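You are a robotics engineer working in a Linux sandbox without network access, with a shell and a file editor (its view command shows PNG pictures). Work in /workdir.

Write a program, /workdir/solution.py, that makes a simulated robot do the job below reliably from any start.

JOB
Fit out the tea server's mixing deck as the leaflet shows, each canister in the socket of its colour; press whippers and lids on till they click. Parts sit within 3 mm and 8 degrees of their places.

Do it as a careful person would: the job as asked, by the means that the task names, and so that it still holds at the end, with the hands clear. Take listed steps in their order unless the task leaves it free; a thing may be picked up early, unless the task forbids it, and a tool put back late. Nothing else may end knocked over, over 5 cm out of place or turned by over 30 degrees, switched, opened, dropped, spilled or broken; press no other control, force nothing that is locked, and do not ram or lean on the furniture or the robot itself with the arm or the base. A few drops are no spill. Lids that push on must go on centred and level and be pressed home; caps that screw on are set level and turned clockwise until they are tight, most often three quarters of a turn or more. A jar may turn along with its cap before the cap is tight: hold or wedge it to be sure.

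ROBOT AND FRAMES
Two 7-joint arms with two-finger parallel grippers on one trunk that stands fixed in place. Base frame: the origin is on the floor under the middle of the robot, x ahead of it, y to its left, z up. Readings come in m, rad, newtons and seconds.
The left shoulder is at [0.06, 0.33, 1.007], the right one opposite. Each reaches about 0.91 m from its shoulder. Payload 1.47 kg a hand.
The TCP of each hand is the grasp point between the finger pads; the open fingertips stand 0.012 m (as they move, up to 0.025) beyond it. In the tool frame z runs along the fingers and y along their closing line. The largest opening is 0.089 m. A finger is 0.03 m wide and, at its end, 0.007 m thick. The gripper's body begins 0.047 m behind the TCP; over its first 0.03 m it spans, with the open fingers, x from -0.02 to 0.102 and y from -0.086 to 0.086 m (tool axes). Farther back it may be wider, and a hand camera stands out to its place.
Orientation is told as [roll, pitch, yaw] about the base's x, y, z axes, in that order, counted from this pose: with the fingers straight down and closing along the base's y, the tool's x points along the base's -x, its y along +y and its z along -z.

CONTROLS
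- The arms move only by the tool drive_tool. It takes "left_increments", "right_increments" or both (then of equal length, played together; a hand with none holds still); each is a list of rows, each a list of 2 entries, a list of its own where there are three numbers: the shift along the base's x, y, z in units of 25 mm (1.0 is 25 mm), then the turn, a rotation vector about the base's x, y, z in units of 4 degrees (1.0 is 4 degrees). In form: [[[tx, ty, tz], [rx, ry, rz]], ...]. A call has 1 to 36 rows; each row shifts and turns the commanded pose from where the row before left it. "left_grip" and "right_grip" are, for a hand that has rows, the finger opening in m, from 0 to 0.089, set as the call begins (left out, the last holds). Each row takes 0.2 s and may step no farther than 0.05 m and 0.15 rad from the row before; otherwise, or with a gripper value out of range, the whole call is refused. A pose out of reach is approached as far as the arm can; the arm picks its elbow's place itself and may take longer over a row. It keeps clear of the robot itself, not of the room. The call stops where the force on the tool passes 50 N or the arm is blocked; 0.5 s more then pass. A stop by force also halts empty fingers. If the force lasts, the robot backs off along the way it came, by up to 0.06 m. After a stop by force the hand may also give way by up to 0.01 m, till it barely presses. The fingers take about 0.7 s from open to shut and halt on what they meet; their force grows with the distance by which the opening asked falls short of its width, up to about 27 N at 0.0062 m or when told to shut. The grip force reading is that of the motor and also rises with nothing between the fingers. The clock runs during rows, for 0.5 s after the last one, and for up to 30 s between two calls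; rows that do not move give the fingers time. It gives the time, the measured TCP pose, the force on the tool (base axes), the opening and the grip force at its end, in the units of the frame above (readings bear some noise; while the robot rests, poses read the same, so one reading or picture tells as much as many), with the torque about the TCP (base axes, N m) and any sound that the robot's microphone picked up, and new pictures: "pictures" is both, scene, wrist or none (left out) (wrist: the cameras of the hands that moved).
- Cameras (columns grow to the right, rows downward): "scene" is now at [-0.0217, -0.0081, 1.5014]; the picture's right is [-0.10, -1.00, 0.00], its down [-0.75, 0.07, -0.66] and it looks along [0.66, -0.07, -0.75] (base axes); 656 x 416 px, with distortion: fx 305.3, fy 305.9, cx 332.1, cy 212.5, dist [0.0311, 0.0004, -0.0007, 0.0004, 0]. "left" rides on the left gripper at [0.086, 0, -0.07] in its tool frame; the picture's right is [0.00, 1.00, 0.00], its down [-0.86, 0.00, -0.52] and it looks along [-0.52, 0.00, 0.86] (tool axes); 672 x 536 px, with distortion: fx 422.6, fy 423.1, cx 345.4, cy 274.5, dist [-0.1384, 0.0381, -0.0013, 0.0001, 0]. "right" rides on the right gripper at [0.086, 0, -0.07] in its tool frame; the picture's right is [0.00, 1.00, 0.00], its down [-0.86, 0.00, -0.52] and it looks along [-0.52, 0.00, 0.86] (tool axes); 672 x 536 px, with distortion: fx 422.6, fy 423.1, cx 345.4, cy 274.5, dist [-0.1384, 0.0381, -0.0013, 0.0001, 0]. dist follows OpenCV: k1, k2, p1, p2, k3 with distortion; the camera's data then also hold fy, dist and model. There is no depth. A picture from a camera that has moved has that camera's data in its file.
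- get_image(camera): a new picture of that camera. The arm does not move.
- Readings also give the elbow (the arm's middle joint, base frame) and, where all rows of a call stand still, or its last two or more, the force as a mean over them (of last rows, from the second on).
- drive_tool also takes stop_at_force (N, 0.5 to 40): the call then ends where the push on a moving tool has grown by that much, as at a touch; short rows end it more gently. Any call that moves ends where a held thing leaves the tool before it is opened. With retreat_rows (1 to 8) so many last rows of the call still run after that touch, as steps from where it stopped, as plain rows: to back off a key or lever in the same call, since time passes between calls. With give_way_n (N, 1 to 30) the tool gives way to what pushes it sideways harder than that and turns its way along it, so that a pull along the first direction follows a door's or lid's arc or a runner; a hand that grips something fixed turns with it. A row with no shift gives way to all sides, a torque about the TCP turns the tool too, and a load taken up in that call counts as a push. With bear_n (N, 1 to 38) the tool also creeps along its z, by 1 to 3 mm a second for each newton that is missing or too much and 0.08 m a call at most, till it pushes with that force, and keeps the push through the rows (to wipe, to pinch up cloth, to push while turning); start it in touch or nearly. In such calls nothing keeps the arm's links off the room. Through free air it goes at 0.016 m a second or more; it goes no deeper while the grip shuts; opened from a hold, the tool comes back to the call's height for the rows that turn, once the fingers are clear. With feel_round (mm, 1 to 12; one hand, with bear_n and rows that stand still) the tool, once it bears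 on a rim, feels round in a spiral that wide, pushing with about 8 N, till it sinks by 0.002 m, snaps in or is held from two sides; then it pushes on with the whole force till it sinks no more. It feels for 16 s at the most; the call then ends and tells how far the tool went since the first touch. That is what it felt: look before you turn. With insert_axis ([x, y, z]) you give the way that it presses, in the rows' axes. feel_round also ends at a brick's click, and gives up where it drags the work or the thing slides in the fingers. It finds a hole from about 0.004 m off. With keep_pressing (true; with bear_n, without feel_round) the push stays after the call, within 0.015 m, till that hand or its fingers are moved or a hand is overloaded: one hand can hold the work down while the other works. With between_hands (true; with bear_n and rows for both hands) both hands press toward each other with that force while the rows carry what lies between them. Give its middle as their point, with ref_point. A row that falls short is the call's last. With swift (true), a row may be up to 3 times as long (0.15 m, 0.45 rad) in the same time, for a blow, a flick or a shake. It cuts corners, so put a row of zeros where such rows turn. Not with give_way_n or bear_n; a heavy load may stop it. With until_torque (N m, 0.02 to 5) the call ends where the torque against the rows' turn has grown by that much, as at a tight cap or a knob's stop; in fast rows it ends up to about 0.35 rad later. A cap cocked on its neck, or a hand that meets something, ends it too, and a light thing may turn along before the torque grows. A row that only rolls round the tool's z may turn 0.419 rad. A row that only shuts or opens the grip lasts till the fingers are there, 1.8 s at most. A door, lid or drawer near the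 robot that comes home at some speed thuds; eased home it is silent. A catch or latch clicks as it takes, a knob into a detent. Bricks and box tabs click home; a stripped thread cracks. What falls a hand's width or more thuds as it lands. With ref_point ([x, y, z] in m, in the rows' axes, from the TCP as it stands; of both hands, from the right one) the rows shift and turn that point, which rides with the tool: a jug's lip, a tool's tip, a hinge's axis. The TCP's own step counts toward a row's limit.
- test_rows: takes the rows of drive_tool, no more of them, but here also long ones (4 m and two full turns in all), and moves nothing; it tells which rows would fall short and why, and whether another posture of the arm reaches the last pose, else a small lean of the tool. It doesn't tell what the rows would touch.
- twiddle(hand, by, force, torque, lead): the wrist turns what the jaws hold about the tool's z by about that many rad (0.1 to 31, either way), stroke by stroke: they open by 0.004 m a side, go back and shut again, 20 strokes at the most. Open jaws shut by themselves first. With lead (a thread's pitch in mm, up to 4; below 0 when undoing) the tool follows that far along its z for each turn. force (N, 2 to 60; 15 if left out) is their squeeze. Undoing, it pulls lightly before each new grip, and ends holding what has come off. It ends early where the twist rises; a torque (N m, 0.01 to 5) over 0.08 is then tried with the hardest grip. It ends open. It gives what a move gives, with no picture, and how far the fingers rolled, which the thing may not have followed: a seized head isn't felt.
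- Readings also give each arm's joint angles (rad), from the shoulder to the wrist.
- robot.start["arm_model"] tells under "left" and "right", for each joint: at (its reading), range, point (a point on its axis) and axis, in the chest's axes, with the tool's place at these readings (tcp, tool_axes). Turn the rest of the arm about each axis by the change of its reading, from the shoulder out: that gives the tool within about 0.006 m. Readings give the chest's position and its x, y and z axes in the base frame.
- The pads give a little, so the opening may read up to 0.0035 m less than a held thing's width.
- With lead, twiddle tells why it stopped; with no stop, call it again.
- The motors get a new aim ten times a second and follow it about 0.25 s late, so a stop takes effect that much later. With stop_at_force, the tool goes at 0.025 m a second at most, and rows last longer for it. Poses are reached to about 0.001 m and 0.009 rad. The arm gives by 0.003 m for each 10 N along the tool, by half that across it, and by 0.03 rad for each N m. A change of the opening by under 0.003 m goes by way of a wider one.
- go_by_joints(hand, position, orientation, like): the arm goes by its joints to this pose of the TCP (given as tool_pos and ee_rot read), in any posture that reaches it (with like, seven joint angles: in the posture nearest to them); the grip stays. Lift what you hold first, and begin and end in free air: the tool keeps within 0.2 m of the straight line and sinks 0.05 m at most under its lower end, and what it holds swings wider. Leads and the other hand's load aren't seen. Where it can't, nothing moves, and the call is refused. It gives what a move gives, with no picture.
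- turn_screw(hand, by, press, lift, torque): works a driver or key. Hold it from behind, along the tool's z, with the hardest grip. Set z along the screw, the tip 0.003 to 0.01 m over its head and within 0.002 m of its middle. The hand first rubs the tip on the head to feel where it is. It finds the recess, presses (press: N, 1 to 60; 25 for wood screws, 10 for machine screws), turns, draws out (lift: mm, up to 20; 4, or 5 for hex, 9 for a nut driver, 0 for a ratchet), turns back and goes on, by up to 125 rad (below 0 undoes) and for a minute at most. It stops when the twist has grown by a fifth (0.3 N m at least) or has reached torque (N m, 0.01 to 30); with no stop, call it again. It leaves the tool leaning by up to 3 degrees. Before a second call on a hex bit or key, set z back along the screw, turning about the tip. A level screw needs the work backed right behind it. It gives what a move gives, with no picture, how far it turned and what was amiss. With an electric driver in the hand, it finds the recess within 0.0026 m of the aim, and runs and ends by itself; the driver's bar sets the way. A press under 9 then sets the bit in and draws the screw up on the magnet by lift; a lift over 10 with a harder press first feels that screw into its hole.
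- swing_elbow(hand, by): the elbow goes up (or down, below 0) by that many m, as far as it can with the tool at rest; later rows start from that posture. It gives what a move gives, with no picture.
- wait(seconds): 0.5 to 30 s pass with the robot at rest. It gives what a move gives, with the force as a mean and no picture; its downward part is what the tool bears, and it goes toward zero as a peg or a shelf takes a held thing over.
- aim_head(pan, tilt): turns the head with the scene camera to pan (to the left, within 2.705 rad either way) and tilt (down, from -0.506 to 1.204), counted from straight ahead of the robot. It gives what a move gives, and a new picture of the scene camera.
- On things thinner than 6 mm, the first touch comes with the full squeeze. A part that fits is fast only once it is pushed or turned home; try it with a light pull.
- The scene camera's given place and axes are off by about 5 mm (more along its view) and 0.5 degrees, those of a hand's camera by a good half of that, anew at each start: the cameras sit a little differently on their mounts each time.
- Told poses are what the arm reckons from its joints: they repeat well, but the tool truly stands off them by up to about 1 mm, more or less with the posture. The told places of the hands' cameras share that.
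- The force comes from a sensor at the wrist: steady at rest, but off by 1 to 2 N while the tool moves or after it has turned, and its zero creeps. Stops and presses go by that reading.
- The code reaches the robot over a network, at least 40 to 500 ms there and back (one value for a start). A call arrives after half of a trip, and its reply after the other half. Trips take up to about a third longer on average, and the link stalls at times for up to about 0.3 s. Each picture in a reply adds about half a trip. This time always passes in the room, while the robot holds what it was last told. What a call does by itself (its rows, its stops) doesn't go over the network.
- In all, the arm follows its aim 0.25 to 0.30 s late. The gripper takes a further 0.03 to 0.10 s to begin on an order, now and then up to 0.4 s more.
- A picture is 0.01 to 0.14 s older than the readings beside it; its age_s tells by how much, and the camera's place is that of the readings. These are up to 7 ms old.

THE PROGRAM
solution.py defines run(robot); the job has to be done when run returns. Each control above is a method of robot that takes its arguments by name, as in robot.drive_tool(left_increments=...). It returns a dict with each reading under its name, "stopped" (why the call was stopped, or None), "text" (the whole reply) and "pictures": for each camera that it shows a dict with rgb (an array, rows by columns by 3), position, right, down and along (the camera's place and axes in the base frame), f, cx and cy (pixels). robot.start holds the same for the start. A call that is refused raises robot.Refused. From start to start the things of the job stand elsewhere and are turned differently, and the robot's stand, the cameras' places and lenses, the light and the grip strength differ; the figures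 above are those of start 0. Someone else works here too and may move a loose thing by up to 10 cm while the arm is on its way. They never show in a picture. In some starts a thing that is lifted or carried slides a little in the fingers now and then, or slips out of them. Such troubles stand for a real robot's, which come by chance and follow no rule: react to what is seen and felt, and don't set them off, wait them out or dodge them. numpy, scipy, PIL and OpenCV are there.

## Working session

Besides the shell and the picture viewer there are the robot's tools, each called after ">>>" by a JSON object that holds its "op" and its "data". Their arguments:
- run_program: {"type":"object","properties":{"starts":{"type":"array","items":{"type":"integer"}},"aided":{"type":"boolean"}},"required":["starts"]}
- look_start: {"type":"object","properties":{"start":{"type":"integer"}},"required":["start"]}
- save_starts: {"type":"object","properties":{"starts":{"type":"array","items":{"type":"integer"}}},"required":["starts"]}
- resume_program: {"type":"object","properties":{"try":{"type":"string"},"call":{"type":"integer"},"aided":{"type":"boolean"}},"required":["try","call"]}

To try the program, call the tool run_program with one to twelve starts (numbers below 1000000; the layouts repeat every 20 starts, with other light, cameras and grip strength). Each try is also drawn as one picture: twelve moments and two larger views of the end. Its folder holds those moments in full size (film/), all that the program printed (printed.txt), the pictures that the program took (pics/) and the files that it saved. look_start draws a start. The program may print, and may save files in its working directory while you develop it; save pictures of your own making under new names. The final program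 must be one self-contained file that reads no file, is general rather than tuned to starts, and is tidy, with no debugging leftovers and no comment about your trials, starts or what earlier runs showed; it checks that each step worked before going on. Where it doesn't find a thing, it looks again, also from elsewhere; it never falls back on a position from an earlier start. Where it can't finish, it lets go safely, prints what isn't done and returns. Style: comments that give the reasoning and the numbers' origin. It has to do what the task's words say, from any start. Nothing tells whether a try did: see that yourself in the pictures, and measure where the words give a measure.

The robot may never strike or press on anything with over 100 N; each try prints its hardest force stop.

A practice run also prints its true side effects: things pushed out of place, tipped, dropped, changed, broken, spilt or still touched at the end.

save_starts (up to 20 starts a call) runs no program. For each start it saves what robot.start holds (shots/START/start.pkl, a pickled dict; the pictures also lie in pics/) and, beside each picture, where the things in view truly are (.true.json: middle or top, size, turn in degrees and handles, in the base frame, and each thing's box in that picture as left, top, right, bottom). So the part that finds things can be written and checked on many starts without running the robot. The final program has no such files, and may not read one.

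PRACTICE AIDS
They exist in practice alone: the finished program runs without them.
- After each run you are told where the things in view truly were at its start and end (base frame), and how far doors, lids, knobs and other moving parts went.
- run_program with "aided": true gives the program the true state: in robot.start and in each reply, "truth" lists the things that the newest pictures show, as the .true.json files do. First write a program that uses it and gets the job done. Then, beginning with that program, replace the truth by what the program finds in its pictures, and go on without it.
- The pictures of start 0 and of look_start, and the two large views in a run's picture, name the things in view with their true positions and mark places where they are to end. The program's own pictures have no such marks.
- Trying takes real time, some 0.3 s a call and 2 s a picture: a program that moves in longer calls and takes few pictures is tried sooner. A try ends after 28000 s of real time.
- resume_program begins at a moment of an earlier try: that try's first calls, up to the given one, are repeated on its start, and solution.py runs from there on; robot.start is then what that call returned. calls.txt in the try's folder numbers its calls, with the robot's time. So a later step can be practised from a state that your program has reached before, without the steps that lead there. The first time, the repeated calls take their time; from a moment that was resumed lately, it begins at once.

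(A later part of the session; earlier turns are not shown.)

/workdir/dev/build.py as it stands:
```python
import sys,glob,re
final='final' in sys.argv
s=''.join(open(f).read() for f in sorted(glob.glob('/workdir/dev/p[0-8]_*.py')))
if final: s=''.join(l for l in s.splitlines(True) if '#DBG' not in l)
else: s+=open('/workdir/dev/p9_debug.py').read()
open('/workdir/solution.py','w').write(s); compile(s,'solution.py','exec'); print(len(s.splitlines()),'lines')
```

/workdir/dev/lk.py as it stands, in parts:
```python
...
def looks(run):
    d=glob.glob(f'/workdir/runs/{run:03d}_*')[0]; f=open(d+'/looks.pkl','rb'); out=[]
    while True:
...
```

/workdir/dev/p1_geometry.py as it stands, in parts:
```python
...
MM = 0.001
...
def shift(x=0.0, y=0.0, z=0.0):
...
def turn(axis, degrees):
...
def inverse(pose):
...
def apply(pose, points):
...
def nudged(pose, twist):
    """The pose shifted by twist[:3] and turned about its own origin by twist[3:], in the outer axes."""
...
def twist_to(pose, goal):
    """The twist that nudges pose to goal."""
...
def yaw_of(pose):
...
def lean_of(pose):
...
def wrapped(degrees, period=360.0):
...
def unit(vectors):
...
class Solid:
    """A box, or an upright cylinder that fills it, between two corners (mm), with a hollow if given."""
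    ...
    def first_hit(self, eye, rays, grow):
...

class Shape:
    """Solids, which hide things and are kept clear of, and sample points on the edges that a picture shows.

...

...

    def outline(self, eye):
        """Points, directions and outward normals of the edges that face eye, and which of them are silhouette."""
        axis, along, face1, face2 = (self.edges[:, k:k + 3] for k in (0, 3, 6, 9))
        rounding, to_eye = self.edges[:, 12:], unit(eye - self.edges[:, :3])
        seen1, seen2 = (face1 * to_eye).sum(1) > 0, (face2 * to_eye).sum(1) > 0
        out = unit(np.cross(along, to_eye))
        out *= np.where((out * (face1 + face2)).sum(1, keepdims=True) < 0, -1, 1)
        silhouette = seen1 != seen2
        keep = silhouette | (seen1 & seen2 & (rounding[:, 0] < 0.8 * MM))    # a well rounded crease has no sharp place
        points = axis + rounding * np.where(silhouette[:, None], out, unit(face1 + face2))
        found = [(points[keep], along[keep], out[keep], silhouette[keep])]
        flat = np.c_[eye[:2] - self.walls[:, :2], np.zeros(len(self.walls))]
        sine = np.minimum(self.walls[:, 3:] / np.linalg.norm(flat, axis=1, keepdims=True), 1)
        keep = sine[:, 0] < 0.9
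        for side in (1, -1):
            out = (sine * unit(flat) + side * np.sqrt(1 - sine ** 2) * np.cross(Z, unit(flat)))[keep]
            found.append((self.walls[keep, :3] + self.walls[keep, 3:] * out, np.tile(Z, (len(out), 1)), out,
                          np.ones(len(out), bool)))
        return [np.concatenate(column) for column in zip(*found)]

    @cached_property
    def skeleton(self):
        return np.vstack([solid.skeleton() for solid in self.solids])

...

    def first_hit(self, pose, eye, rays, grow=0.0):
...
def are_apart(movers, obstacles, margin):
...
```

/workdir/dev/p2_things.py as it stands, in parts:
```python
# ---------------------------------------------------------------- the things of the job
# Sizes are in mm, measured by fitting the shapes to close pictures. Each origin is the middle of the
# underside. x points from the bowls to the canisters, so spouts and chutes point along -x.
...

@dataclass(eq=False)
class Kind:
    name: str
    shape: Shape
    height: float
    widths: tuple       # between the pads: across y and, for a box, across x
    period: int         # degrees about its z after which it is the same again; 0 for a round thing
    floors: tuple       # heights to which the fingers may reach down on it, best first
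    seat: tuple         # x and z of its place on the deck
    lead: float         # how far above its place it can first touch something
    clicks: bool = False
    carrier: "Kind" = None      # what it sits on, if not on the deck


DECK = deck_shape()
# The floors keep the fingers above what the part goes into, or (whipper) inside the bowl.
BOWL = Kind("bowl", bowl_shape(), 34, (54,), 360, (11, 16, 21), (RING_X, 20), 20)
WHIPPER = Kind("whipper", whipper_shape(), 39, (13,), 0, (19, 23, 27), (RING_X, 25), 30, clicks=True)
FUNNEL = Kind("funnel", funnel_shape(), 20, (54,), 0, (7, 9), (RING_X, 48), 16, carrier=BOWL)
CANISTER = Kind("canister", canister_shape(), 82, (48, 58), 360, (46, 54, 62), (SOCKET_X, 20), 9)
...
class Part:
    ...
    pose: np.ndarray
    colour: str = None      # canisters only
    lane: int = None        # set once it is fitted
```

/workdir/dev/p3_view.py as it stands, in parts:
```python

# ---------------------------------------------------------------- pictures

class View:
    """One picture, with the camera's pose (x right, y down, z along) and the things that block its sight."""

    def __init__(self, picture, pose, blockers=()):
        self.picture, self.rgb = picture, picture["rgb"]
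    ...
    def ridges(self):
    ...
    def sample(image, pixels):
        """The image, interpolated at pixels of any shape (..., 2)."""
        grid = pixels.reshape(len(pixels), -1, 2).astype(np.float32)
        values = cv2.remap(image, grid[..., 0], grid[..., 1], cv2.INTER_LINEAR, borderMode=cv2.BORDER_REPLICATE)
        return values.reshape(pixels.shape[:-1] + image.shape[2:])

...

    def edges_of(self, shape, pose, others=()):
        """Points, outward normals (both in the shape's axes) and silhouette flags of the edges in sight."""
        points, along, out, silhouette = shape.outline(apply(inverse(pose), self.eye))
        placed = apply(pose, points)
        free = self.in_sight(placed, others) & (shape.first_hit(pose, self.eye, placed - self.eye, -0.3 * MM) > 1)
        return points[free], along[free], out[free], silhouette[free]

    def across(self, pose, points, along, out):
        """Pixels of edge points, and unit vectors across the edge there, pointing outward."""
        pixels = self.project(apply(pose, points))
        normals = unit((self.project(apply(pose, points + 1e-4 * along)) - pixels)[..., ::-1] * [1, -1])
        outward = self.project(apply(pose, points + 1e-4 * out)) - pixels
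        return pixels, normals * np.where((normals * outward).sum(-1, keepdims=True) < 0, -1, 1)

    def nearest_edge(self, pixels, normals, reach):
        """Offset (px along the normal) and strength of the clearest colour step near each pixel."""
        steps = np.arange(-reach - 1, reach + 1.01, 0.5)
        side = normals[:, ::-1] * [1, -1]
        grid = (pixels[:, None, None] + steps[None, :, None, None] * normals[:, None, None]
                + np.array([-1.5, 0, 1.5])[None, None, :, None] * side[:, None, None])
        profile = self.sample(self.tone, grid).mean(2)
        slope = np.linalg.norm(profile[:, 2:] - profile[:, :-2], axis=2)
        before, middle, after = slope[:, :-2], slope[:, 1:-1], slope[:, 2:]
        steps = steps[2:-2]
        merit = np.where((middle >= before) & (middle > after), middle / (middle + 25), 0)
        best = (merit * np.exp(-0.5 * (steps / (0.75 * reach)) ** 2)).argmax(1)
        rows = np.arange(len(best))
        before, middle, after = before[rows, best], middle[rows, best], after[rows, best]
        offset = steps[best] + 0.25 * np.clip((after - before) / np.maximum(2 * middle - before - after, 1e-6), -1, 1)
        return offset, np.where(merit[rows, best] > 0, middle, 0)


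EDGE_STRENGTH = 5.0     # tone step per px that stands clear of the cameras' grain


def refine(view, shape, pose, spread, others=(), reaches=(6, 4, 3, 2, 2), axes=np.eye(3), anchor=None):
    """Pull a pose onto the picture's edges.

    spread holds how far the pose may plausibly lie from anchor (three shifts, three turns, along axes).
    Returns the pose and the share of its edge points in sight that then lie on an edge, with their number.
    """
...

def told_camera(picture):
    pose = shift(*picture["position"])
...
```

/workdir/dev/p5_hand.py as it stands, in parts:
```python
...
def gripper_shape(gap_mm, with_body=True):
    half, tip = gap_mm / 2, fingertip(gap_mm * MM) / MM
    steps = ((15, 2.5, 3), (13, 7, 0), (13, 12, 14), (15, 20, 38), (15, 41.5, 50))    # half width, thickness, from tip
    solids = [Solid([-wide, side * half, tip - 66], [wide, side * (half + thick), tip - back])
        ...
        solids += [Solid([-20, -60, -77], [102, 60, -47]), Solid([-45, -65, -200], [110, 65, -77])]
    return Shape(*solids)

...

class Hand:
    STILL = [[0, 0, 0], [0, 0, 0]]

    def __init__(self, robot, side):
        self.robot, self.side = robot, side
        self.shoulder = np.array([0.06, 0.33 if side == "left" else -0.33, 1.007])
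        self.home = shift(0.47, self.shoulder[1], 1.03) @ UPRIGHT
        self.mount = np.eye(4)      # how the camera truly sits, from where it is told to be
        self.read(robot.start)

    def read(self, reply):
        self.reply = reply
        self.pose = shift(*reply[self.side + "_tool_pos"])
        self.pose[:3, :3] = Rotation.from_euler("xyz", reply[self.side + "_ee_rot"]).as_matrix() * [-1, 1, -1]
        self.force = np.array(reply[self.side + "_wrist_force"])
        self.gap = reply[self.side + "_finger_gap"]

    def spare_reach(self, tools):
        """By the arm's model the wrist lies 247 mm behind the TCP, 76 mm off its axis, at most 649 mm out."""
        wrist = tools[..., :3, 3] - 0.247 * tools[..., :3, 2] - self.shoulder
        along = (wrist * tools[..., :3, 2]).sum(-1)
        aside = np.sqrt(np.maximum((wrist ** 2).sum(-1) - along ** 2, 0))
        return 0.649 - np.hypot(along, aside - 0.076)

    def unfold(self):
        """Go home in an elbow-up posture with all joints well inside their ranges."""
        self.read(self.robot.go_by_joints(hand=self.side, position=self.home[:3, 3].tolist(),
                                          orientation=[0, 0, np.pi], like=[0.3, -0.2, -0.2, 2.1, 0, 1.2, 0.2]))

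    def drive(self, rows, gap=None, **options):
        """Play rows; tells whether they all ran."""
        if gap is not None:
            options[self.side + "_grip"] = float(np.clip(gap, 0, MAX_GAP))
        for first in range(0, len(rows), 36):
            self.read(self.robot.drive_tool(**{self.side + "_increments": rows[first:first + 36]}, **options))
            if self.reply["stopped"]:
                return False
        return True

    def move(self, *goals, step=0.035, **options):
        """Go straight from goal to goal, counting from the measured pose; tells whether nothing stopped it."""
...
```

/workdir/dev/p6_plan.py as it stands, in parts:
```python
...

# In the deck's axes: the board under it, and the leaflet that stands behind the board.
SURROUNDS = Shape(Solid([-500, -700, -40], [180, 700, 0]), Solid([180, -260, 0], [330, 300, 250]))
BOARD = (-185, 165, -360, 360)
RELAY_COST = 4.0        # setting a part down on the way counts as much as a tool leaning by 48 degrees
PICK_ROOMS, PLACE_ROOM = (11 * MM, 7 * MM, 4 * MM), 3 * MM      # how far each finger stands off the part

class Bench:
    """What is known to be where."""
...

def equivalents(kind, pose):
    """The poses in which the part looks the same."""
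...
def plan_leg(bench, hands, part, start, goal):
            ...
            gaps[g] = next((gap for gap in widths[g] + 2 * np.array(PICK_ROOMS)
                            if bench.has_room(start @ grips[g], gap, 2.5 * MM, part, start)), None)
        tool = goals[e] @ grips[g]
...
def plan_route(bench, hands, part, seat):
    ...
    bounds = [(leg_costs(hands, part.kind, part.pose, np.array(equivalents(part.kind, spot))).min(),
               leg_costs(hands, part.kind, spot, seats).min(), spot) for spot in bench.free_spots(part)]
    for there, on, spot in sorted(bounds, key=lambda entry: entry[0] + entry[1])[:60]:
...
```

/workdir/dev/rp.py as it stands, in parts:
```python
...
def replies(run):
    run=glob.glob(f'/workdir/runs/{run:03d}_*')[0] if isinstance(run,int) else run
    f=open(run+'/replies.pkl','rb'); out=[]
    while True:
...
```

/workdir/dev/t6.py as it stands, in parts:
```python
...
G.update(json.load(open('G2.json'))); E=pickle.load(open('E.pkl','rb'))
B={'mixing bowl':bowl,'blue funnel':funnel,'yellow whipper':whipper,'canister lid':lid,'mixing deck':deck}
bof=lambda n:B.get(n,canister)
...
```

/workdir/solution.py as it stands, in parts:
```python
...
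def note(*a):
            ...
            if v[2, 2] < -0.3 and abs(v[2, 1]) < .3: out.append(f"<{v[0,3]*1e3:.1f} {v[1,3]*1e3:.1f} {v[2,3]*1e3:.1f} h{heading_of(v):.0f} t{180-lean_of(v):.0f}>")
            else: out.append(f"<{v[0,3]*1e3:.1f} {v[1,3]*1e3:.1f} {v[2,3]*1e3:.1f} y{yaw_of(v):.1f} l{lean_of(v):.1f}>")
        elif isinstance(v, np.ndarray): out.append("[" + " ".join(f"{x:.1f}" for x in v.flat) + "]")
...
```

View /workdir/pics/a.png

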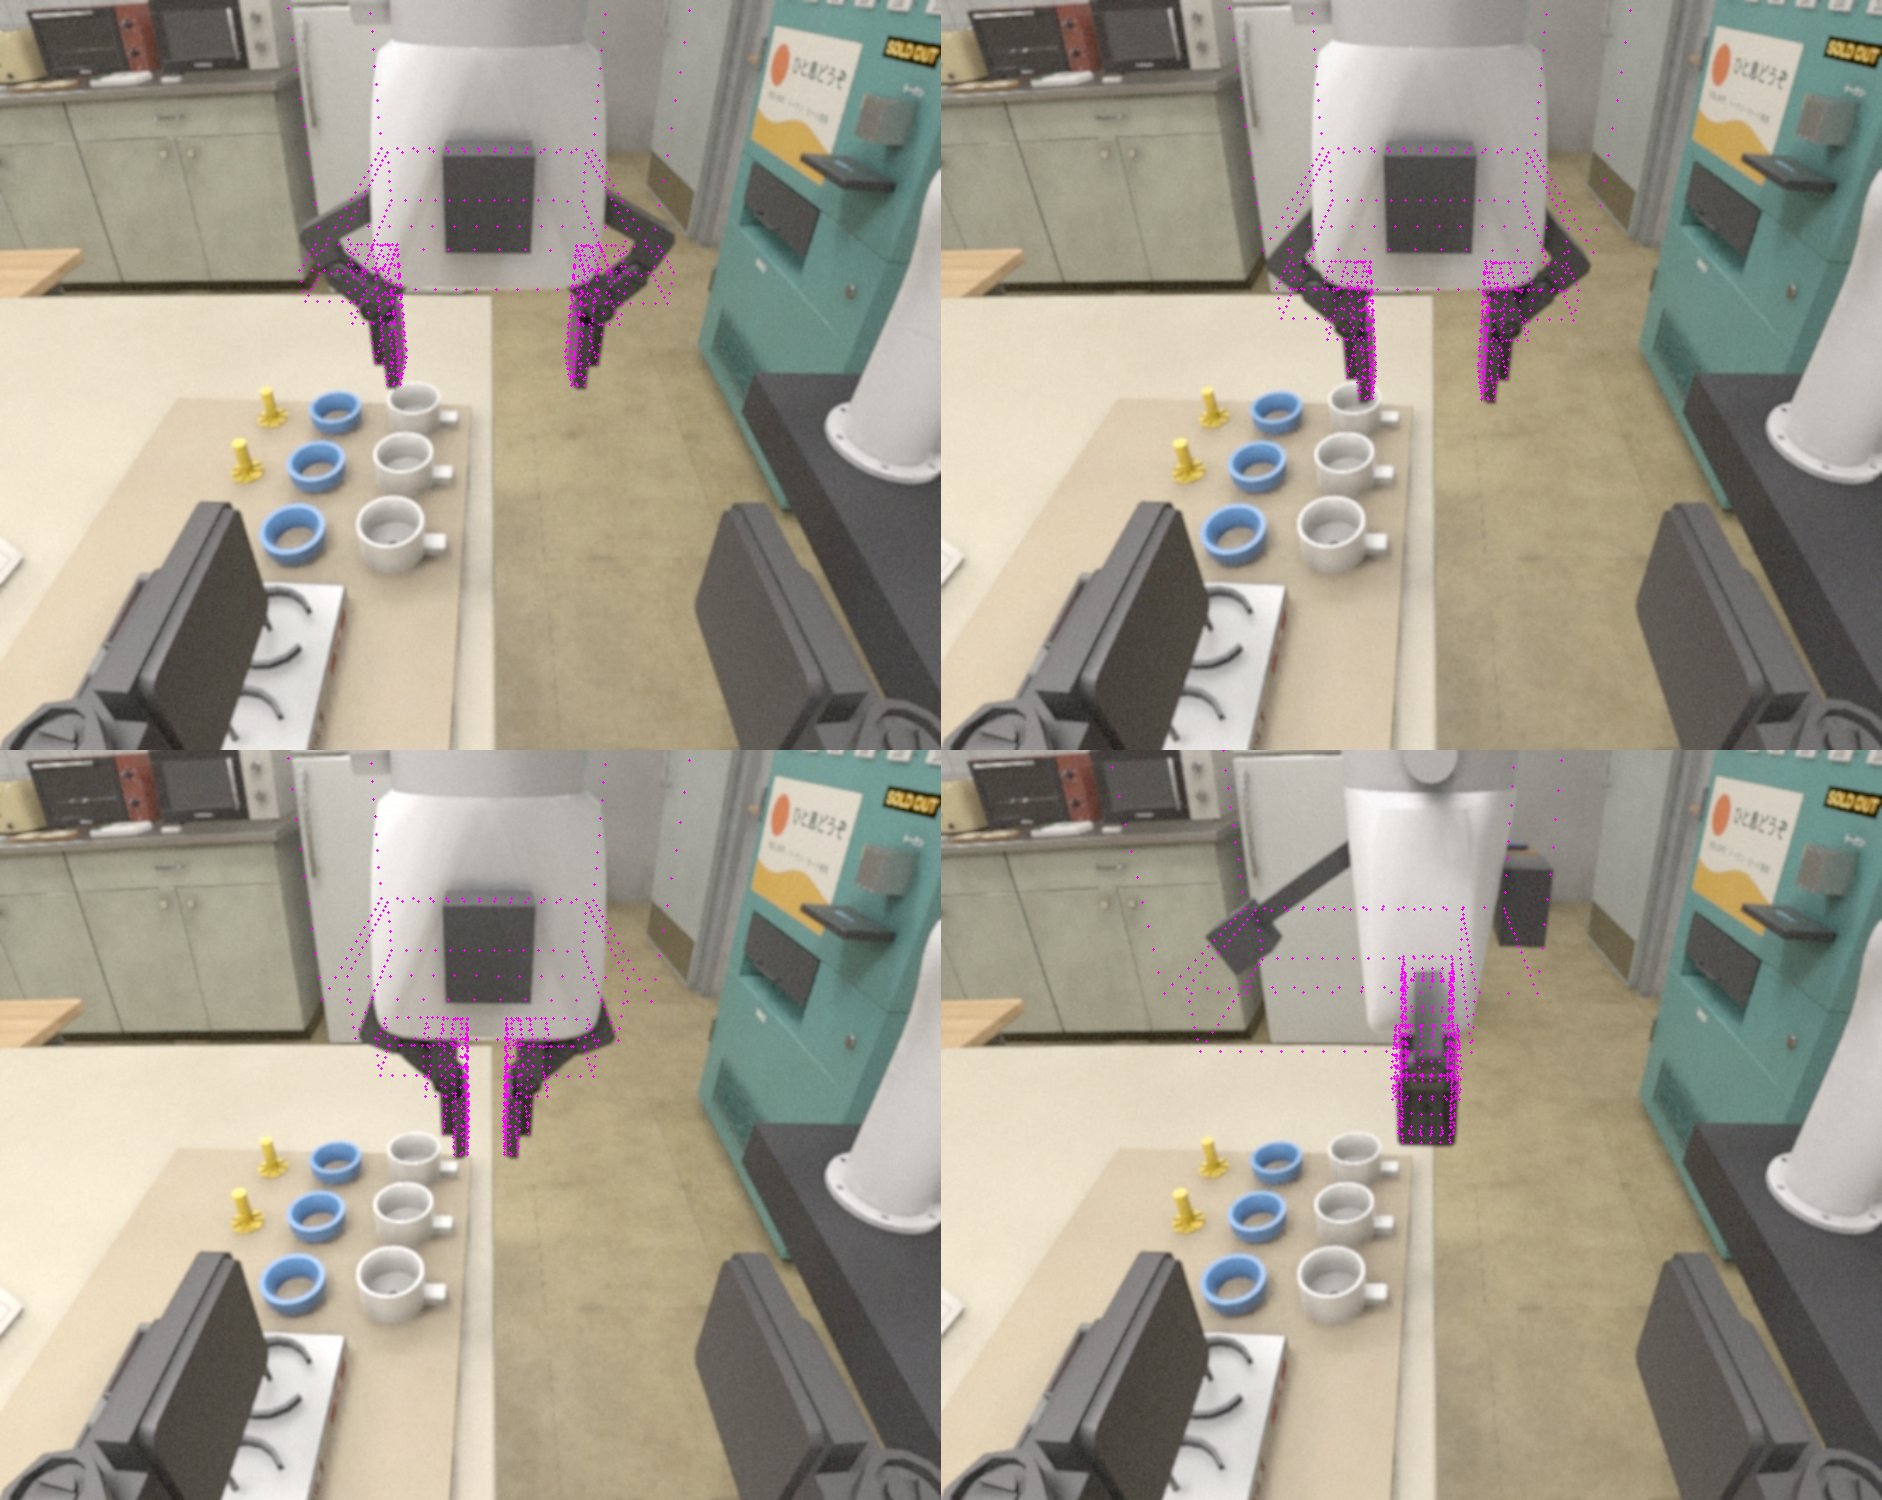

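```bash
cd /workdir/dev; python3 - <<'E'
s=open('p1_geometry.py').read()
i=s.index("    def outline(self, eye):"); j=s.index("    @cached_property\n    def skeleton")
s=s[:i]+'''    def outline(self, eye):
        """The edge samples that face eye."""
        axis, along, face1, face2 = (self.edges[:, k:k + 3] for k in (0, 3, 6, 9))
        rounding, to_eye = self.edges[:, 12:], unit(eye - self.edges[:, :3])
        seen1, seen2 = (face1 * to_eye).sum(1) > 0, (face2 * to_eye).sum(1) > 0
        out = unit(np.cross(along, to_eye))
        silhouette = seen1 != seen2
        out *= np.where((out * (face1 + face2)).sum(1, keepdims=True) < 0, -1, 1)
        points = axis + rounding * np.where(silhouette[:, None], out, unit(face1 + face2))
        # Creases show less well than silhouettes, and lower edges sink into the thing's own shadow.
        weight = np.where(silhouette & (face2[:, 2] > -0.5), 1, 0.5)
        keep = seen1 | seen2
        found = [Edges(points, along, weight, np.where(silhouette, 0, 0.4 * rounding[:, 0]))[keep]]
        flat = np.c_[eye[:2] - self.walls[:, :2], np.zeros(len(self.walls))]
        sine = np.minimum(self.walls[:, 3:] / np.linalg.norm(flat, axis=1, keepdims=True), 1)
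        for side in (1, -1):
            out = sine * unit(flat) + side * np.sqrt(1 - sine ** 2) * np.cross(Z, unit(flat))
            points, count = self.walls[:, :3] + self.walls[:, 3:] * out, len(out)
            found.append(Edges(points, np.tile(Z, (count, 1)), np.ones(count), np.zeros(count))[sine[:, 0] < 0.9])
        return Edges(*(np.concatenate(column) for column in zip(*(vars(edges).values() for edges in found))))

'''+s[j:]
s=s.replace('''        silhouette = seen1 != seen2
        out *= np.where((out * (face1 + face2)).sum(1, keepdims=True) < 0, -1, 1)
''','''        out *= np.where((out * (face1 + face2)).sum(1, keepdims=True) < 0, -1, 1)
        silhouette = seen1 != seen2
''')
s=s.replace('''class Shape:
''','''@dataclass
class Edges:
    """Samples on the edges of a shape."""
    points: np.ndarray
    along: np.ndarray
    weight: np.ndarray
    slack: np.ndarray       # where a rounded crease shows depends on the light, by about this much

    def __getitem__(self, which):
        return Edges(*(column[which] for column in vars(self).values()))

    def __len__(self):
        return len(self.points)


class Shape:
''')
open('p1_geometry.py','w').write(s)

s=open('p3_view.py').read()
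i=s.index("    def edges_of"); j=s.index("def told_camera")
s=s[:i]+'''    def edges_of(self, shape, pose, others=()):
        """The edge samples of a shape that are in sight, in the shape's axes."""
        edges = shape.outline(apply(inverse(pose), self.eye))
        placed = apply(pose, edges.points)
        return edges[self.in_sight(placed, others) & (shape.first_hit(pose, self.eye, placed - self.eye, -0.3 * MM) > 1)]

    def across(self, pose, edges):
        """Pixels of edge samples, and unit vectors across the edge there."""
        pixels = self.project(apply(pose, edges.points))
        along = self.project(apply(pose, edges.points + 1e-4 * edges.along)) - pixels
        return pixels, unit(along[:, ::-1] * [1, -1])

    def scale_at(self, points):
        """Pixels per m at these points."""
        return self.lens[0, 0] / np.linalg.norm(points - self.eye, axis=-1)

    def nearest_edge(self, pixels, normals, reach):
        """Offset (px along the normal) and strength of the clearest colour step within reach of each pixel."""
        steps = np.arange(-np.ceil(reach.max()) - 1, np.ceil(reach.max()) + 1.01, 0.5)
        side = normals[:, ::-1] * [1, -1]
        places = (pixels[:, None, None] + steps[None, :, None, None] * normals[:, None, None]
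                  + np.array([-1.5, 0, 1.5])[None, None, :, None] * side[:, None, None])
        profile = self.sample(self.tone, places).mean(2)
        slope = np.linalg.norm(profile[:, 2:] - profile[:, :-2], axis=2)
        before, middle, after = slope[:, :-2], slope[:, 1:-1], slope[:, 2:]
        steps = steps[2:-2]
        out = steps / reach[:, None]
        merit = np.where((middle >= before) & (middle > after) & (np.abs(out) <= 1), middle / (middle + 25), 0)
        best = (merit * np.exp(-0.9 * out ** 2)).argmax(1)
        rows = np.arange(len(best))
        before, middle, after = before[rows, best], middle[rows, best], after[rows, best]
        offset = steps[best] + 0.25 * np.clip((after - before) / np.maximum(2 * middle - before - after, 1e-6), -1, 1)
        return offset, np.where(merit[rows, best] > 0, middle, 0)


@dataclass
class Fit:
    pose: np.ndarray
    share: float    # of the edge samples in sight, how many lie on an edge in the picture
    shown: float    # of the edge samples that face the camera, how many are in sight


def judge(view, shape, pose, others=()):
    """How well the picture bears out a pose."""
    edges = view.edges_of(shape, pose, others)
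    if len(edges) < 12:
        return Fit(pose, 0.0, 0.0)
    scale = view.scale_at(apply(pose, edges.points))
    _, strength = view.nearest_edge(*view.across(pose, edges), np.maximum(0.4 * MM * scale, 1.0) + edges.slack * scale)
    share = np.average(np.clip(strength / EDGE_STRENGTH * 2.5 - 0.75, 0, 1), weights=edges.weight)
    return Fit(pose, share, len(edges) / len(shape.outline(apply(inverse(pose), view.eye))))


def refine(view, shape, pose, spread, others=(), reaches=(6, 4, 3, 2, 2), axes=np.eye(3)):
    """Pull a pose onto the picture's edges. spread tells how far it may be off: three shifts, three turns, along axes."""
    anchor, both = pose, np.kron(np.eye(2), axes)
    stiffness = both @ np.diag(np.asarray(spread, float) ** -2) @ both.T
    for reach in reaches:
        edges = view.edges_of(shape, pose, others)
        if len(edges) < 12:
            break
        pixels, normals = view.across(pose, edges)
        slack = edges.slack * view.scale_at(apply(pose, edges.points))
        offset, strength = view.nearest_edge(pixels, normals, reach + slack)
        trust = np.clip(strength / EDGE_STRENGTH - 0.6, 0, 1) * edges.weight / (1 + 2 * slack) ** 2
        slopes = np.stack([((view.project(apply(nudged(pose, step), edges.points)) - pixels) * normals).sum(1) / 1e-5
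                           for step in np.eye(6) * 1e-5], 1)
        twist = np.zeros(6)
        for _ in range(5):
            # Neighbouring samples err together, so each counts as a reading good to 1 px only.
            weight = trust / (1 + ((offset - slopes @ twist) / (0.3 * reach + slack)) ** 2) ** 2
            twist = np.linalg.solve(slopes.T @ (slopes * weight[:, None]) + stiffness,
                                    slopes.T @ (weight * offset) + stiffness @ twist_to(pose, anchor))
        pose = nudged(pose, twist)
    return judge(view, shape, pose, others)


def span(reach, step):
    """Values from -reach to reach."""
    return np.arange(-int(reach / step), int(reach / step) + 1) * step


def grid(*ranges):
    """Every combination of the given values (mm), as rows in m."""
    return np.stack(np.meshgrid(*ranges), -1).reshape(-1, len(ranges)) * MM


def search(view, shape, poses, shifts, others=(), most=140):
    """The poses, each with the shift that lays most of its edges on the picture's, best first."""
    found = []
    height, width = view.rgb.shape[:2]
    for pose in poses:
        edges = view.edges_of(shape, pose, others)
        if len(edges) < 12:
            continue
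        edges = edges[::1 + len(edges) // most]
        _, normals = view.across(pose, edges)
        direction = np.round(np.arctan2(normals[:, 1], normals[:, 0]) * 8 / np.pi).astype(int) % 8
        pixels = np.round(view.project(apply(pose, edges.points) + shifts[:, None])).astype(int)
        nearness = view.ridges[direction, pixels[..., 1].clip(0, height - 1), pixels[..., 0].clip(0, width - 1)]
        scores = nearness @ edges.weight / (edges.weight.sum() + 5)
        found.append((scores.max(), shift(*shifts[scores.argmax()]) @ pose))
    return [pose for _, pose in sorted(found, key=lambda entry: -entry[0])]


'''+s[j:]
s=s.replace('''# ---------------------------------------------------------------- pictures

''','''# ---------------------------------------------------------------- pictures

EDGE_STRENGTH = 5.0     # tone step per px that stands clear of the cameras' grain


''')
s=s.replace('''        grid = pixels.reshape(len(pixels), -1, 2).astype(np.float32)
        values = cv2.remap(image, grid[..., 0], grid[..., 1],''','''        rows = pixels.reshape(len(pixels), -1, 2).astype(np.float32)
        values = cv2.remap(image, rows[..., 0], rows[..., 1],''')
open('p3_view.py','w').write(s)

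s=open('p5_hand.py').read()
i=s.index("    steps = ((15"); j=s.index("    return Shape(*solids)")
s=s[:i]+'''    # A finger thickens in steps toward its link: half its width, its thickness, and from how far behind the tip.
    steps = ((15, 2.5, 3), (13, 7, 0), (13, 12, 14), (15, 20, 31), (15, 31, 42), (15, 41.5, 52))
    solids = [Solid([-wide, side * half, tip - 68], [wide, side * (half + thick), tip - back])
              for side in (1, -1) for wide, thick, back in steps]
    if with_body:       # palm, housing and camera, as the other hand's camera shows them
        solids += [Solid([-24, -54, -77], [24, 54, -47]), Solid([-58, -62, -200], [45, 62, -75]),
                   Solid([45, -47, -125], [103, 47, -57])]
'''+s[j:]
i=s.index("class Hand:")
s=s[:i]+'''class Hand:
    STILL = [[0, 0, 0], [0, 0, 0]]

    def __init__(self, robot, side):
        self.robot, self.side = robot, side
        self.shoulder = np.array([0.06, 0.33 if side == "left" else -0.33, 1.007])
        self.home = shift(0.47, self.shoulder[1], 1.03) @ UPRIGHT
        self.mount = np.eye(4)      # how the camera truly sits, from where it is told to be
        self.part = None            # what the fingers hold,
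        self.hold = None            # and its pose in the tool's axes
        self.sounds = []
        self.read(robot.start)
        self.aim = self.pose        # the commanded pose, which rows count from

    def read(self, reply):
        self.stopped = reply["stopped"]
        self.pose = shift(*reply[self.side + "_tool_pos"])
        self.pose[:3, :3] = Rotation.from_euler("xyz", reply[self.side + "_ee_rot"]).as_matrix() * [-1, 1, -1]
        self.force = np.array(reply[self.side + "_wrist_force"])
        self.gap = reply[self.side + "_finger_gap"]
        if reply.get("heard"):
            self.sounds.append(str(reply["heard"]))
        if self.part:
            self.part.pose = self.pose @ self.hold

    def spare_reach(self, tools):
        """By the arm's model the wrist lies 247 mm behind the TCP, 76 mm off its axis, at most 649 mm out."""
        wrist = tools[..., :3, 3] - 0.247 * tools[..., :3, 2] - self.shoulder
        along = (wrist * tools[..., :3, 2]).sum(-1)
        aside = np.sqrt(np.maximum((wrist ** 2).sum(-1) - along ** 2, 0))
        return 0.649 - np.hypot(along, aside - 0.076)

    def unfold(self):
        """Go home in an elbow-up posture with all joints well inside their ranges."""
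        self.read(self.robot.go_by_joints(hand=self.side, position=self.home[:3, 3].tolist(),
                                          orientation=[0, 0, np.pi], like=[0.3, -0.2, -0.2, 2.1, 0, 1.2, 0.2]))
        self.aim = self.pose

    def drive(self, rows, gap=None, **options):
        if gap is not None:
            options[self.side + "_grip"] = float(np.clip(gap, 0, MAX_GAP))
        for first in range(0, len(rows), 36):
            self.read(self.robot.drive_tool(**{self.side + "_increments": rows[first:first + 36]}, **options))
            if self.stopped:
                break

    def move(self, *goals, step=0.035, **options):
        """Go straight from goal to goal; tells whether the tool got there."""
        rows, at = [], self.aim
        for goal in goals:
            swing = (abs(heading_of(goal) - heading_of(at))
                     + lean_of(inverse(turn(Z, -heading_of(at)) @ at) @ turn(Z, -heading_of(goal)) @ goal))
            count = int(max(np.linalg.norm(goal[:3, 3] - at[:3, 3]) / step, swing / 7)) + 1
            poses = [between(at, goal, share) for share in np.linspace(0, 1, count + 1)]
            twists = [twist_to(a, b) for a, b in zip(poses, poses[1:])]
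            rows += [[(twist[:3] / 0.025).tolist(), (np.degrees(twist[3:]) / 4).tolist()] for twist in twists]
            rows.append(self.STILL)     # the arm lags its aim and would cut the corner
            at = goal
        self.drive(rows[:-1], **options)
        loaded = np.linalg.norm(self.force) > 3
        if self.stopped or (self.miss(at) > 4 * MM and not loaded):
            self.aim = self.pose        # a call that ends early takes the commanded pose back to the tool
            return False
        # The servos end about 0.5 mm off, anew each time, so one reading corrects the aim only by a part.
        self.aim = at if loaded else nudged(at, 0.25 * twist_to(at, self.pose))
        return True

    def go(self, *goals, **options):
        if not self.move(*goals, **options):
            raise Trouble(f"the {self.side} hand did not get there ({self.stopped or 'out of reach'})")

    def rise(self, height):
        return self.move(shift(z=height) @ self.aim, step=0.02)

    def miss(self, goal):
        """How far the tool is from goal; a turn counts as the way of a point 40 mm out."""
        twist = twist_to(self.pose, goal)
        return np.linalg.norm(twist[:3]) + 0.04 * np.linalg.norm(twist[3:])

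    def set_gap(self, gap):
        self.drive([self.STILL], gap)

    def bodies(self, tool):
        """The hand and what it holds, with the tool at that pose."""
        return [(gripper_shape(round(self.gap / MM)), tool)] + ([(self.part.kind.shape, tool @ self.hold)] if self.part else [])

    def look(self):
        picture = self.robot.get_image(camera=self.side)["pictures"][self.side]
        fingers = gripper_shape(round(self.gap / MM), with_body=False)
        # A finger's rounded end shows about 1 mm beyond its measured tip.
        view = View(picture, told_camera(picture) @ self.mount, [(fingers, self.pose @ shift(z=1 * MM))])
        keep_look(self, view)  #DBG
        return view
'''
open('p5_hand.py','w').write(s)

s=open('p2_things.py').read()
s=s.replace("    colour: str = None      # canisters only\n","    hue: float = None       # canisters only\n")
s+='''

# In the deck's axes: the board that everything lies on; the same as a solid, with the leaflet behind it.
BOARD = (-185, 165, -360, 360)
SURROUNDS = Shape(Solid([-500, -700, -40], [180, 700, 0]), Solid([180, -260, 0], [330, 300, 250]))


class Bench:
    """What is known to be where."""

    def __init__(self, deck):
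        self.deck, self.parts = deck, []

    def move_deck(self, pose):
        for part in self.parts:
            if part.lane is not None:
                part.pose = pose @ inverse(self.deck) @ part.pose
        self.deck = pose

    def things(self, without=None):
        """Shapes and poses of the deck and the parts."""
        return [(DECK, self.deck)] + [(part.kind.shape, part.pose) for part in self.parts if part is not without]

    def obstacles(self, without=None):
        return self.things(without) + [(SURROUNDS, self.deck)]

    def missing(self, kind):
        return len(LANES) - sum(part.kind is kind for part in self.parts)

    def fitted(self, kind, lane):
        return next((part for part in self.parts if part.kind is kind and part.lane == lane), None)

    def seat(self, kind, lane):
        if kind.carrier:
            return self.fitted(kind.carrier, lane).pose @ shift(z=(kind.seat[1] - kind.carrier.seat[1]) * MM)
        return self.deck @ shift(kind.seat[0] * MM, LANES[lane] * MM, kind.seat[1] * MM)
'''
s=s.replace("(RING_X, 25), 30, clicks","(RING_X, 25), 15, clicks").replace("(RING_X, 48), 16, carrier","(RING_X, 48), 6, carrier")
open('p2_things.py','w').write(s)

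s=open('p6_plan.py').read()
i=s.index("# In the deck's axes"); j=s.index("RELAY_COST = 4")
s=s[:i]+s[j:]
i=s.index("class Bench:"); j=s.index("def equivalents")
s=s[:i]+'''def has_room(bench, tool, gap, margin, part, pose):
    """Whether the open hand can come straight down to tool, with the part at pose."""
    shape, obstacles = gripper_shape(round(gap / MM)), bench.obstacles(part) + [(part.kind.shape, pose)]
    return all(are_apart([(shape, shift(z=up) @ tool)], obstacles, margin) for up in (0, 15 * MM, 35 * MM))


def free_spots(bench, part):
    """Poses in which the part could stand on the board, well clear of the other things."""
    x0, x1, y0, y1 = BOARD
    for x, y in grid(np.arange(x0 + 45, x1 - 40, 35), np.arange(y0 + 45, y1 - 40, 35)):
        for yaw in range(0, part.kind.period or 1, 45):
            pose = bench.deck @ shift(x, y) @ turn(Z, yaw)
            if are_apart([(part.kind.shape, pose)], bench.things(part), 20 * MM):
                yield pose


'''+s[j:]
s=s.replace("bench.has_room(","has_room(bench, ").replace("bench.free_spots(part)","free_spots(bench, part)")
open('p6_plan.py','w').write(s)
E
cat > p4_find.py <<'E'


# ---------------------------------------------------------------- finding things

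FLAT = 1e-4             # spread of a freedom that a thing lying on the board doesn't have
NEUTRAL = (-0.1, 0.18)  # the tint of grey, counted from that of the tan board
# Which tints, log(red / green) and log(blue / green) counted from the board's, a part may show.
TINTS = {
    BOWL: lambda red, blue: (blue > 0.07) & (red < -0.03) & (red > -0.22),
    WHIPPER: lambda red, blue: (blue < -0.5) & (red > -0.12) & (red < 0.3),
    FUNNEL: lambda red, blue: (blue > 0.3) & (red < -0.22),
    CANISTER: lambda red, blue: ((red < -0.17) & (blue < -0.1)) | ((red > 0.13) & (blue > -0.5)),
    LID: lambda red, blue: (blue > 0.1) & (red < -0.03) & (red > -0.22),
}


class Colours:
    """A picture's tints on a coarse raster. They count from the board's, which takes out the camera's colour cast."""
    STEP = 4

    def __init__(self, view, bench):
        self.view = view
        height, width = view.rgb.shape[:2]
        self.pixels = np.stack(np.meshgrid(np.arange(2, width, self.STEP), np.arange(2, height, self.STEP)), -1)
        self.rays = view.rays(self.pixels)
        logs = np.log(view.sample(cv2.GaussianBlur(view.rgb, (0, 0), 1.2), self.pixels) + 8.0)
        tints = logs[..., [0, 2]] - logs[..., [1]]
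        self.unexplained = ~self.covered(view.blockers + bench.things(), 3 * MM)
        x, y, _ = apply(inverse(bench.deck), view.on_level(self.pixels, bench.deck[2, 3])).T / MM
        x0, x1, y0, y1 = BOARD
        on_board = ((x > x0) & (x < x1) & (y > y0) & (y < y1)).reshape(self.unexplained.shape) & self.unexplained
        self.tints = tints - np.median(tints[on_board if on_board.sum() > 100 else self.unexplained], axis=0)
        self.unexplained &= ((x > x0 - 80) & (x < x1 + 60)).reshape(on_board.shape)     # not floor, not leaflet

    def covered(self, things, grow):
        hits = [shape.first_hit(pose, self.view.eye, self.rays, grow) for shape, pose in things]
        return np.isfinite(np.min(hits, axis=0)).reshape(self.pixels.shape[:2])

    def like(self, kind):
        return TINTS[kind](self.tints[..., 0], self.tints[..., 1])

    def hue(self, shape, pose):
        """Hue of a thing in degrees: about -13 for red, -46 for brown, -120 for green. Glare pales but doesn't turn it."""
        red, blue = np.median(self.tints[self.covered([(shape, pose)], -1 * MM)], axis=0) - NEUTRAL
        return np.degrees(np.arctan2(blue, red))


def find_deck(view, guess, reach, step, angles, heights=(0,)):
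    """The deck, within reach (mm) of a guess."""
    poses = [guess @ turn(Z, angle) for angle in angles]
    found = search(view, DECK, poses, grid(span(reach, step), span(reach, step), heights))
    return found[0] if found else guess


def fit_standing(view, kind, pose, others, spread=2 * MM):
    return refine(view, kind.shape, pose, [spread, spread, FLAT, FLAT, FLAT, 0.03], others)


def find_near(view, kind, middle, level, others):
    """The best fit of a part that stands on a level near middle."""
    place = shift(middle[0], middle[1], level)
    angles = range(0, kind.period or 1, 30 if kind is BOWL else 8)
    rough = search(view.coarse, kind.shape, [place @ turn(Z, angle) for angle in angles],
                   grid(span(27, 1.5), span(27, 1.5), [0]), others, most=100)
    fits = []
    for pose in rough[:3]:
        angles = range(0, 360, 4) if kind is BOWL else span(6 if kind.period else 0, 2)
        for close in search(view, kind.shape, [pose @ turn(Z, angle) for angle in angles],
                            grid(span(2.8, 0.7), span(2.8, 0.7), [0]), others, most=300)[:1]:
            fits.append(fit_standing(view, kind, close, others))
    return max(fits, key=lambda fit: fit.share, default=None)


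def find_parts(view, bench):
    """Add the missing parts that the picture shows to the bench: colour tells where to try, edges decide."""
    colours, level = Colours(view, bench), bench.deck[2, 3]
    for kind in (CANISTER, FUNNEL, WHIPPER, LID, BOWL):       # the plainest colours first
        size = kind.widths[0] * MM * view.lens[0, 0] / (view.eye[2] - level) / Colours.STEP
        untried = colours.like(kind)
        for _ in range(8):
            density = cv2.GaussianBlur((untried & colours.unexplained).astype(np.float32), (0, 0), max(0.4 * size, 3))
            if not bench.missing(kind) or density.max() < 0.15:
                break
            pixel = colours.pixels.reshape(-1, 2)[density.argmax()]
            middle = view.on_level(pixel, level + 0.6 * kind.height * MM)[0]
            fit = find_near(view, kind, middle, level, bench.things())
            inside = fit and colours.covered([(kind.shape, fit.pose)], -0.5 * MM)
            note("find", kind.name, middle * 1e3, *((fit.share, fit.shown, colours.like(kind)[inside].mean(), fit.pose) if fit else ()))  #DBG
            if fit and fit.share > 0.7 and fit.shown > 0.3 and colours.like(kind)[inside].mean() > 0.4:
                bench.parts.append(Part(kind, fit.pose, colours.hue(kind.shape, fit.pose)))
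                colours.unexplained &= ~colours.covered([(kind.shape, fit.pose)], 3 * MM)
            else:
                untried &= np.linalg.norm(colours.pixels - pixel, axis=2) > 25 * MM * view.scale_at(middle)
E
cat > p9_debug.py <<'E'


import pickle, time
LOG = open("log.txt", "w")
CALLS = [0, 0.0]
STATE = dict(job=None, truth={}, n=dict(left=0, right=0, scene=0))
def note(*a):
    out = []
    for v in a:
        if isinstance(v, np.ndarray) and v.shape == (4, 4):
            if v[2, 2] < -0.3 and abs(v[2, 1]) < .3: out.append(f"<{v[0,3]*1e3:.0f} {v[1,3]*1e3:.0f} {v[2,3]*1e3:.0f} h{heading_of(v):.0f} t{180-lean_of(v):.0f}>")
            else: out.append(f"<{v[0,3]*1e3:.1f} {v[1,3]*1e3:.1f} {v[2,3]*1e3:.1f} y{yaw_of(v):.1f} l{lean_of(v):.1f}>")
        elif isinstance(v, np.ndarray): out.append("[" + " ".join(f"{x:.1f}" for x in v.flat) + "]")
        elif isinstance(v, (float, np.floating)): out.append(f"{v:.2f}")
        else: out.append(str(v))
    print(f"{CALLS[0]:3d} {CALLS[1]:4.0f}", *out, file=LOG, flush=True)
def note_truth(job, part):
    if STATE.get("aided") and part is not None:
        T = [t for t in STATE["last"].get("truth") or [] if part.kind.name in t["name"].split()[-1]]
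        note("TRUE", *[f"{t['centre']} y{t['yaw']+90:.0f} t{t['tilt']} z{t['foot_top_z']}" for t in T])
def keep_look(hand, view):
    job = STATE["job"]; b = job.bench
    e = dict(call=CALLS[0], side=hand.side, n=STATE["n"][hand.side] - 1, pic={k: v for k, v in view.picture.items() if k != "rgb"}, cam=view.pose, tool=hand.pose, gap=hand.gap, deck=b.deck, parts=[(p.kind.name, p.pose, p.lane) for p in b.parts], index=b.parts.index(hand.part) if hand.part in b.parts else None, truth=STATE["last"].get("truth"))
    pickle.dump(e, STATE["looks"]); STATE["looks"].flush()
class Recorder:
    def __init__(s, robot):
        s.robot, s.start, s.Refused = robot, robot.start, robot.Refused
        STATE["aided"] = bool(robot.start.get("truth")); STATE["looks"] = open("looks.pkl", "wb")
        s.file = open("replies.pkl", "wb"); s.keep("start", {}, robot.start)
    def keep(s, name, kw, r):
        STATE["last"] = r
        for c in r.get("pictures", {}): STATE["n"][c] += 1
        r = dict(r); r["pictures"] = {k: {a: b for a, b in p.items() if a != "rgb"} for k, p in r.get("pictures", {}).items()}
        pickle.dump((name, kw, r), s.file); s.file.flush()
    def __getattr__(s, name):
        def call(**kw):
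            r = getattr(s.robot, name)(**kw); CALLS[0] += 1; CALLS[1] = r.get("time_s", CALLS[1]); s.keep(name, kw, r)
            if r.get("heard") or (r.get("stopped") and "as much as was asked" not in r["stopped"]): note("!!", r.get("heard"), (r.get("stopped") or "")[:160])
            return r
        return call
KINDS = {"mixing bowl": BOWL, "blue funnel": FUNNEL, "yellow whipper": WHIPPER, "canister lid": LID}
def true_part(t):
    k = KINDS.get(t["name"], CANISTER)
    return Part(k, shift(*t["centre"][:2], .75) @ turn(Z, t["yaw"] + 90) @ shift({BOWL: .009, CANISTER: .0255}.get(k, 0)))
E
python3 build.py; cat > t12.py <<'E'
from lk import *
import json
E=pickle.load(open('/workdir/dev/E.pkl','rb'))
def toolpose(r,h):
    T=shift(*r[h+'_tool_pos']); T[:3,:3]=Rotation.from_euler('xyz',r[h+'_ee_rot']).as_matrix()*[-1,1,-1]; return T
for s in (5,8,14,1,17):
    d=pickle.load(open(f'/workdir/runs/00{6 if s in (1,17) else 7}_start{s}/data.pkl','rb'))
    t=[t for t in d['truth'] if 'deck' in t['name']][0]; B=Bench(shift(*t['centre'][:2],.75)@turn(Z,t['yaw']+90)); t0=time.time()
    if s!=5: solution.LOG=open('/dev/null','w')
    for v in d['views']:
        if v['tag']=='survey':
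            V=View(v['pic'],told_camera(v['pic'])@E[s,v['side']],[(gripper_shape(89,False),toolpose(v['r'],v['side']))]); find_parts(V,B)
    T=[true_part(t) for t in d['truth'] if 'deck' not in t['name'] and 'board' not in t['name']]
    print(s,len(B.parts),round(time.time()-t0,1),[(p.kind.name[:3],round(min(np.linalg.norm((p.pose-q.pose)[:3,3]) for q in T if q.kind is p.kind)*1e3,1),round(wrapped(yaw_of(p.pose)-t['yaw']-90,p.kind.period or 1e-9))) for p in B.parts],[round(p.hue) for p in B.parts if p.kind is CANISTER])
E
python3 t12.py
```

```text
1176 lines
  0    0 find funnel [662.8 -407.5 762.0] 0.95 0.88 0.98 <664.2 -399.3 750.0 y-0.0 l0.0>
  0    0 find funnel [662.1 -317.5 762.0] 1.00 1.00 1.00 <663.9 -317.4 750.0 y-0.0 l0.0>
  0    0 find funnel [662.1 -227.7 762.0] 0.94 0.88 0.90 <663.7 -235.3 750.0 y-0.0 l0.0>
  0    0 find whipper [731.1 -394.0 773.4] 0.92 0.94 0.99 <735.3 -399.1 750.0 y0.0 l0.0>
  0    0 find whipper [727.1 -322.7 773.4] 0.91 1.00 0.38 <735.0 -317.2 750.0 y0.0 l0.0>
  0    0 find whipper [727.4 -243.1 773.4] 0.94 0.94 0.21 <734.7 -235.2 750.0 y0.0 l0.0>
  0    0 find lid [466.1 -242.6 759.6] 0.51 0.88 0.96 <478.3 -259.4 750.0 y90.1 l0.0>
  0    0 find lid [572.9 -405.4 759.6] 0.55 0.77 0.93 <571.3 -406.8 750.0 y117.8 l0.0>
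  0    0 find lid [572.5 -230.8 759.6] 0.61 0.83 0.91 <570.7 -233.3 750.0 y49.7 l0.0>
  0    0 find lid [573.3 -318.0 759.6] 0.53 0.77 0.90 <576.3 -321.8 750.0 y25.4 l0.0>
  0    0 find lid [466.8 -269.2 759.6] 0.60 0.86 0.50 <473.5 -286.8 750.0 y0.5 l0.0>
  0    0 find lid [465.1 -215.6 759.6] 0.43 0.88 0.96 <478.1 -233.5 750.0 y90.6 l0.0>
  0    0 find lid [495.2 -243.8 759.6] 0.51 0.86 0.97 <473.4 -264.3 750.0 y0.1 l0.0>
  0    0 find lid [589.0 -392.1 759.6] 0.56 0.77 0.93 <573.5 -405.7 750.0 y117.7 l0.0>
  0    0 find bowl [476.4 -245.2 770.4] 0.41 0.92 1.00 <458.0 -217.6 750.0 y76.2 l0.0>
  0    0 find bowl [575.6 -233.6 770.4] 0.93 0.85 0.96 <579.8 -235.7 750.0 y-0.7 l0.0>
  0    0 find bowl [579.2 -399.1 770.4] 0.94 0.85 0.97 <580.3 -399.6 750.0 y0.2 l0.0>
  0    0 find bowl [576.4 -317.8 770.4] 0.97 0.85 0.98 <580.0 -317.7 750.0 y0.3 l0.0>
  0    0 find canister [607.3 106.4 799.2] 0.93 0.87 0.99 <614.7 106.1 750.0 y0.1 l0.0>
  0    0 find canister [607.0 275.6 799.2] 0.99 0.87 0.91 <614.4 270.5 750.0 y0.0 l0.0>
  0    0 find canister [604.5 189.5 799.2] 0.96 0.92 0.90 <614.5 188.3 750.0 y0.1 l0.0>
  0    0 find lid [465.5 132.1 759.6] 0.38 0.77 1.00 <477.1 148.0 750.0 y89.8 l0.0>
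  0    0 find lid [723.7 189.7 759.6] 1.00 0.85 1.00 <724.6 188.6 750.0 y0.1 l0.0>
  0    0 find lid [724.2 270.8 759.6] 1.00 0.77 0.99 <724.4 270.5 750.0 y0.1 l0.0>
  0    0 find lid [727.8 105.2 759.6] 0.90 0.77 1.00 <724.7 106.5 750.0 y0.2 l0.0>
5 13 8.8 [('fun', np.float64(1.3), 0), ('fun', np.float64(1.0), 0), ('fun', np.float64(1.7), 0), ('whi', np.float64(1.3), 0), ('bow', np.float64(1.9), -1), ('bow', np.float64(1.4), 0), ('bow', np.float64(1.2), 0), ('can', np.float64(1.1), 0), ('can', np.float64(1.7), 0), ('can', np.float64(1.7), 0), ('lid', np.float64(1.8), 0), ('lid', np.float64(1.6), 0), ('lid', np.float64(1.6), 0)] [-11, -42, -107]
8 12 19.8 [('fun', np.float64(2.5), 0), ('fun', np.float64(2.6), 0), ('fun', np.float64(2.6), 0), ('whi', np.float64(2.6), 0), ('lid', np.float64(531.5), 28), ('bow', np.float64(2.5), 0), ('bow', np.float64(2.6), 0), ('can', np.float64(0.5), 0), ('can', np.float64(0.6), 0), ('can', np.float64(0.5), 0), ('lid', np.float64(0.8), 0), ('lid', np.float64(0.9), 0)] [-42, -10, -108]
14 13 11.9 [('fun', np.float64(1.3), 0), ('fun', np.float64(1.1), 0), ('fun', np.float64(1.4), 0), ('whi', np.float64(1.6), 0), ('bow', np.float64(1.7), 0), ('bow', np.float64(1.9), -1), ('bow', np.float64(1.7), 0), ('can', np.float64(1.4), 0), ('can', np.float64(1.2), 0), ('can', np.float64(0.9), 0), ('lid', np.float64(1.4), 0), ('lid', np.float64(0.9), 0), ('lid', np.float64(0.6), 0)] [-10, -42, -108]
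1 0 0.0 [] []
17 0 0.0 [] []
```

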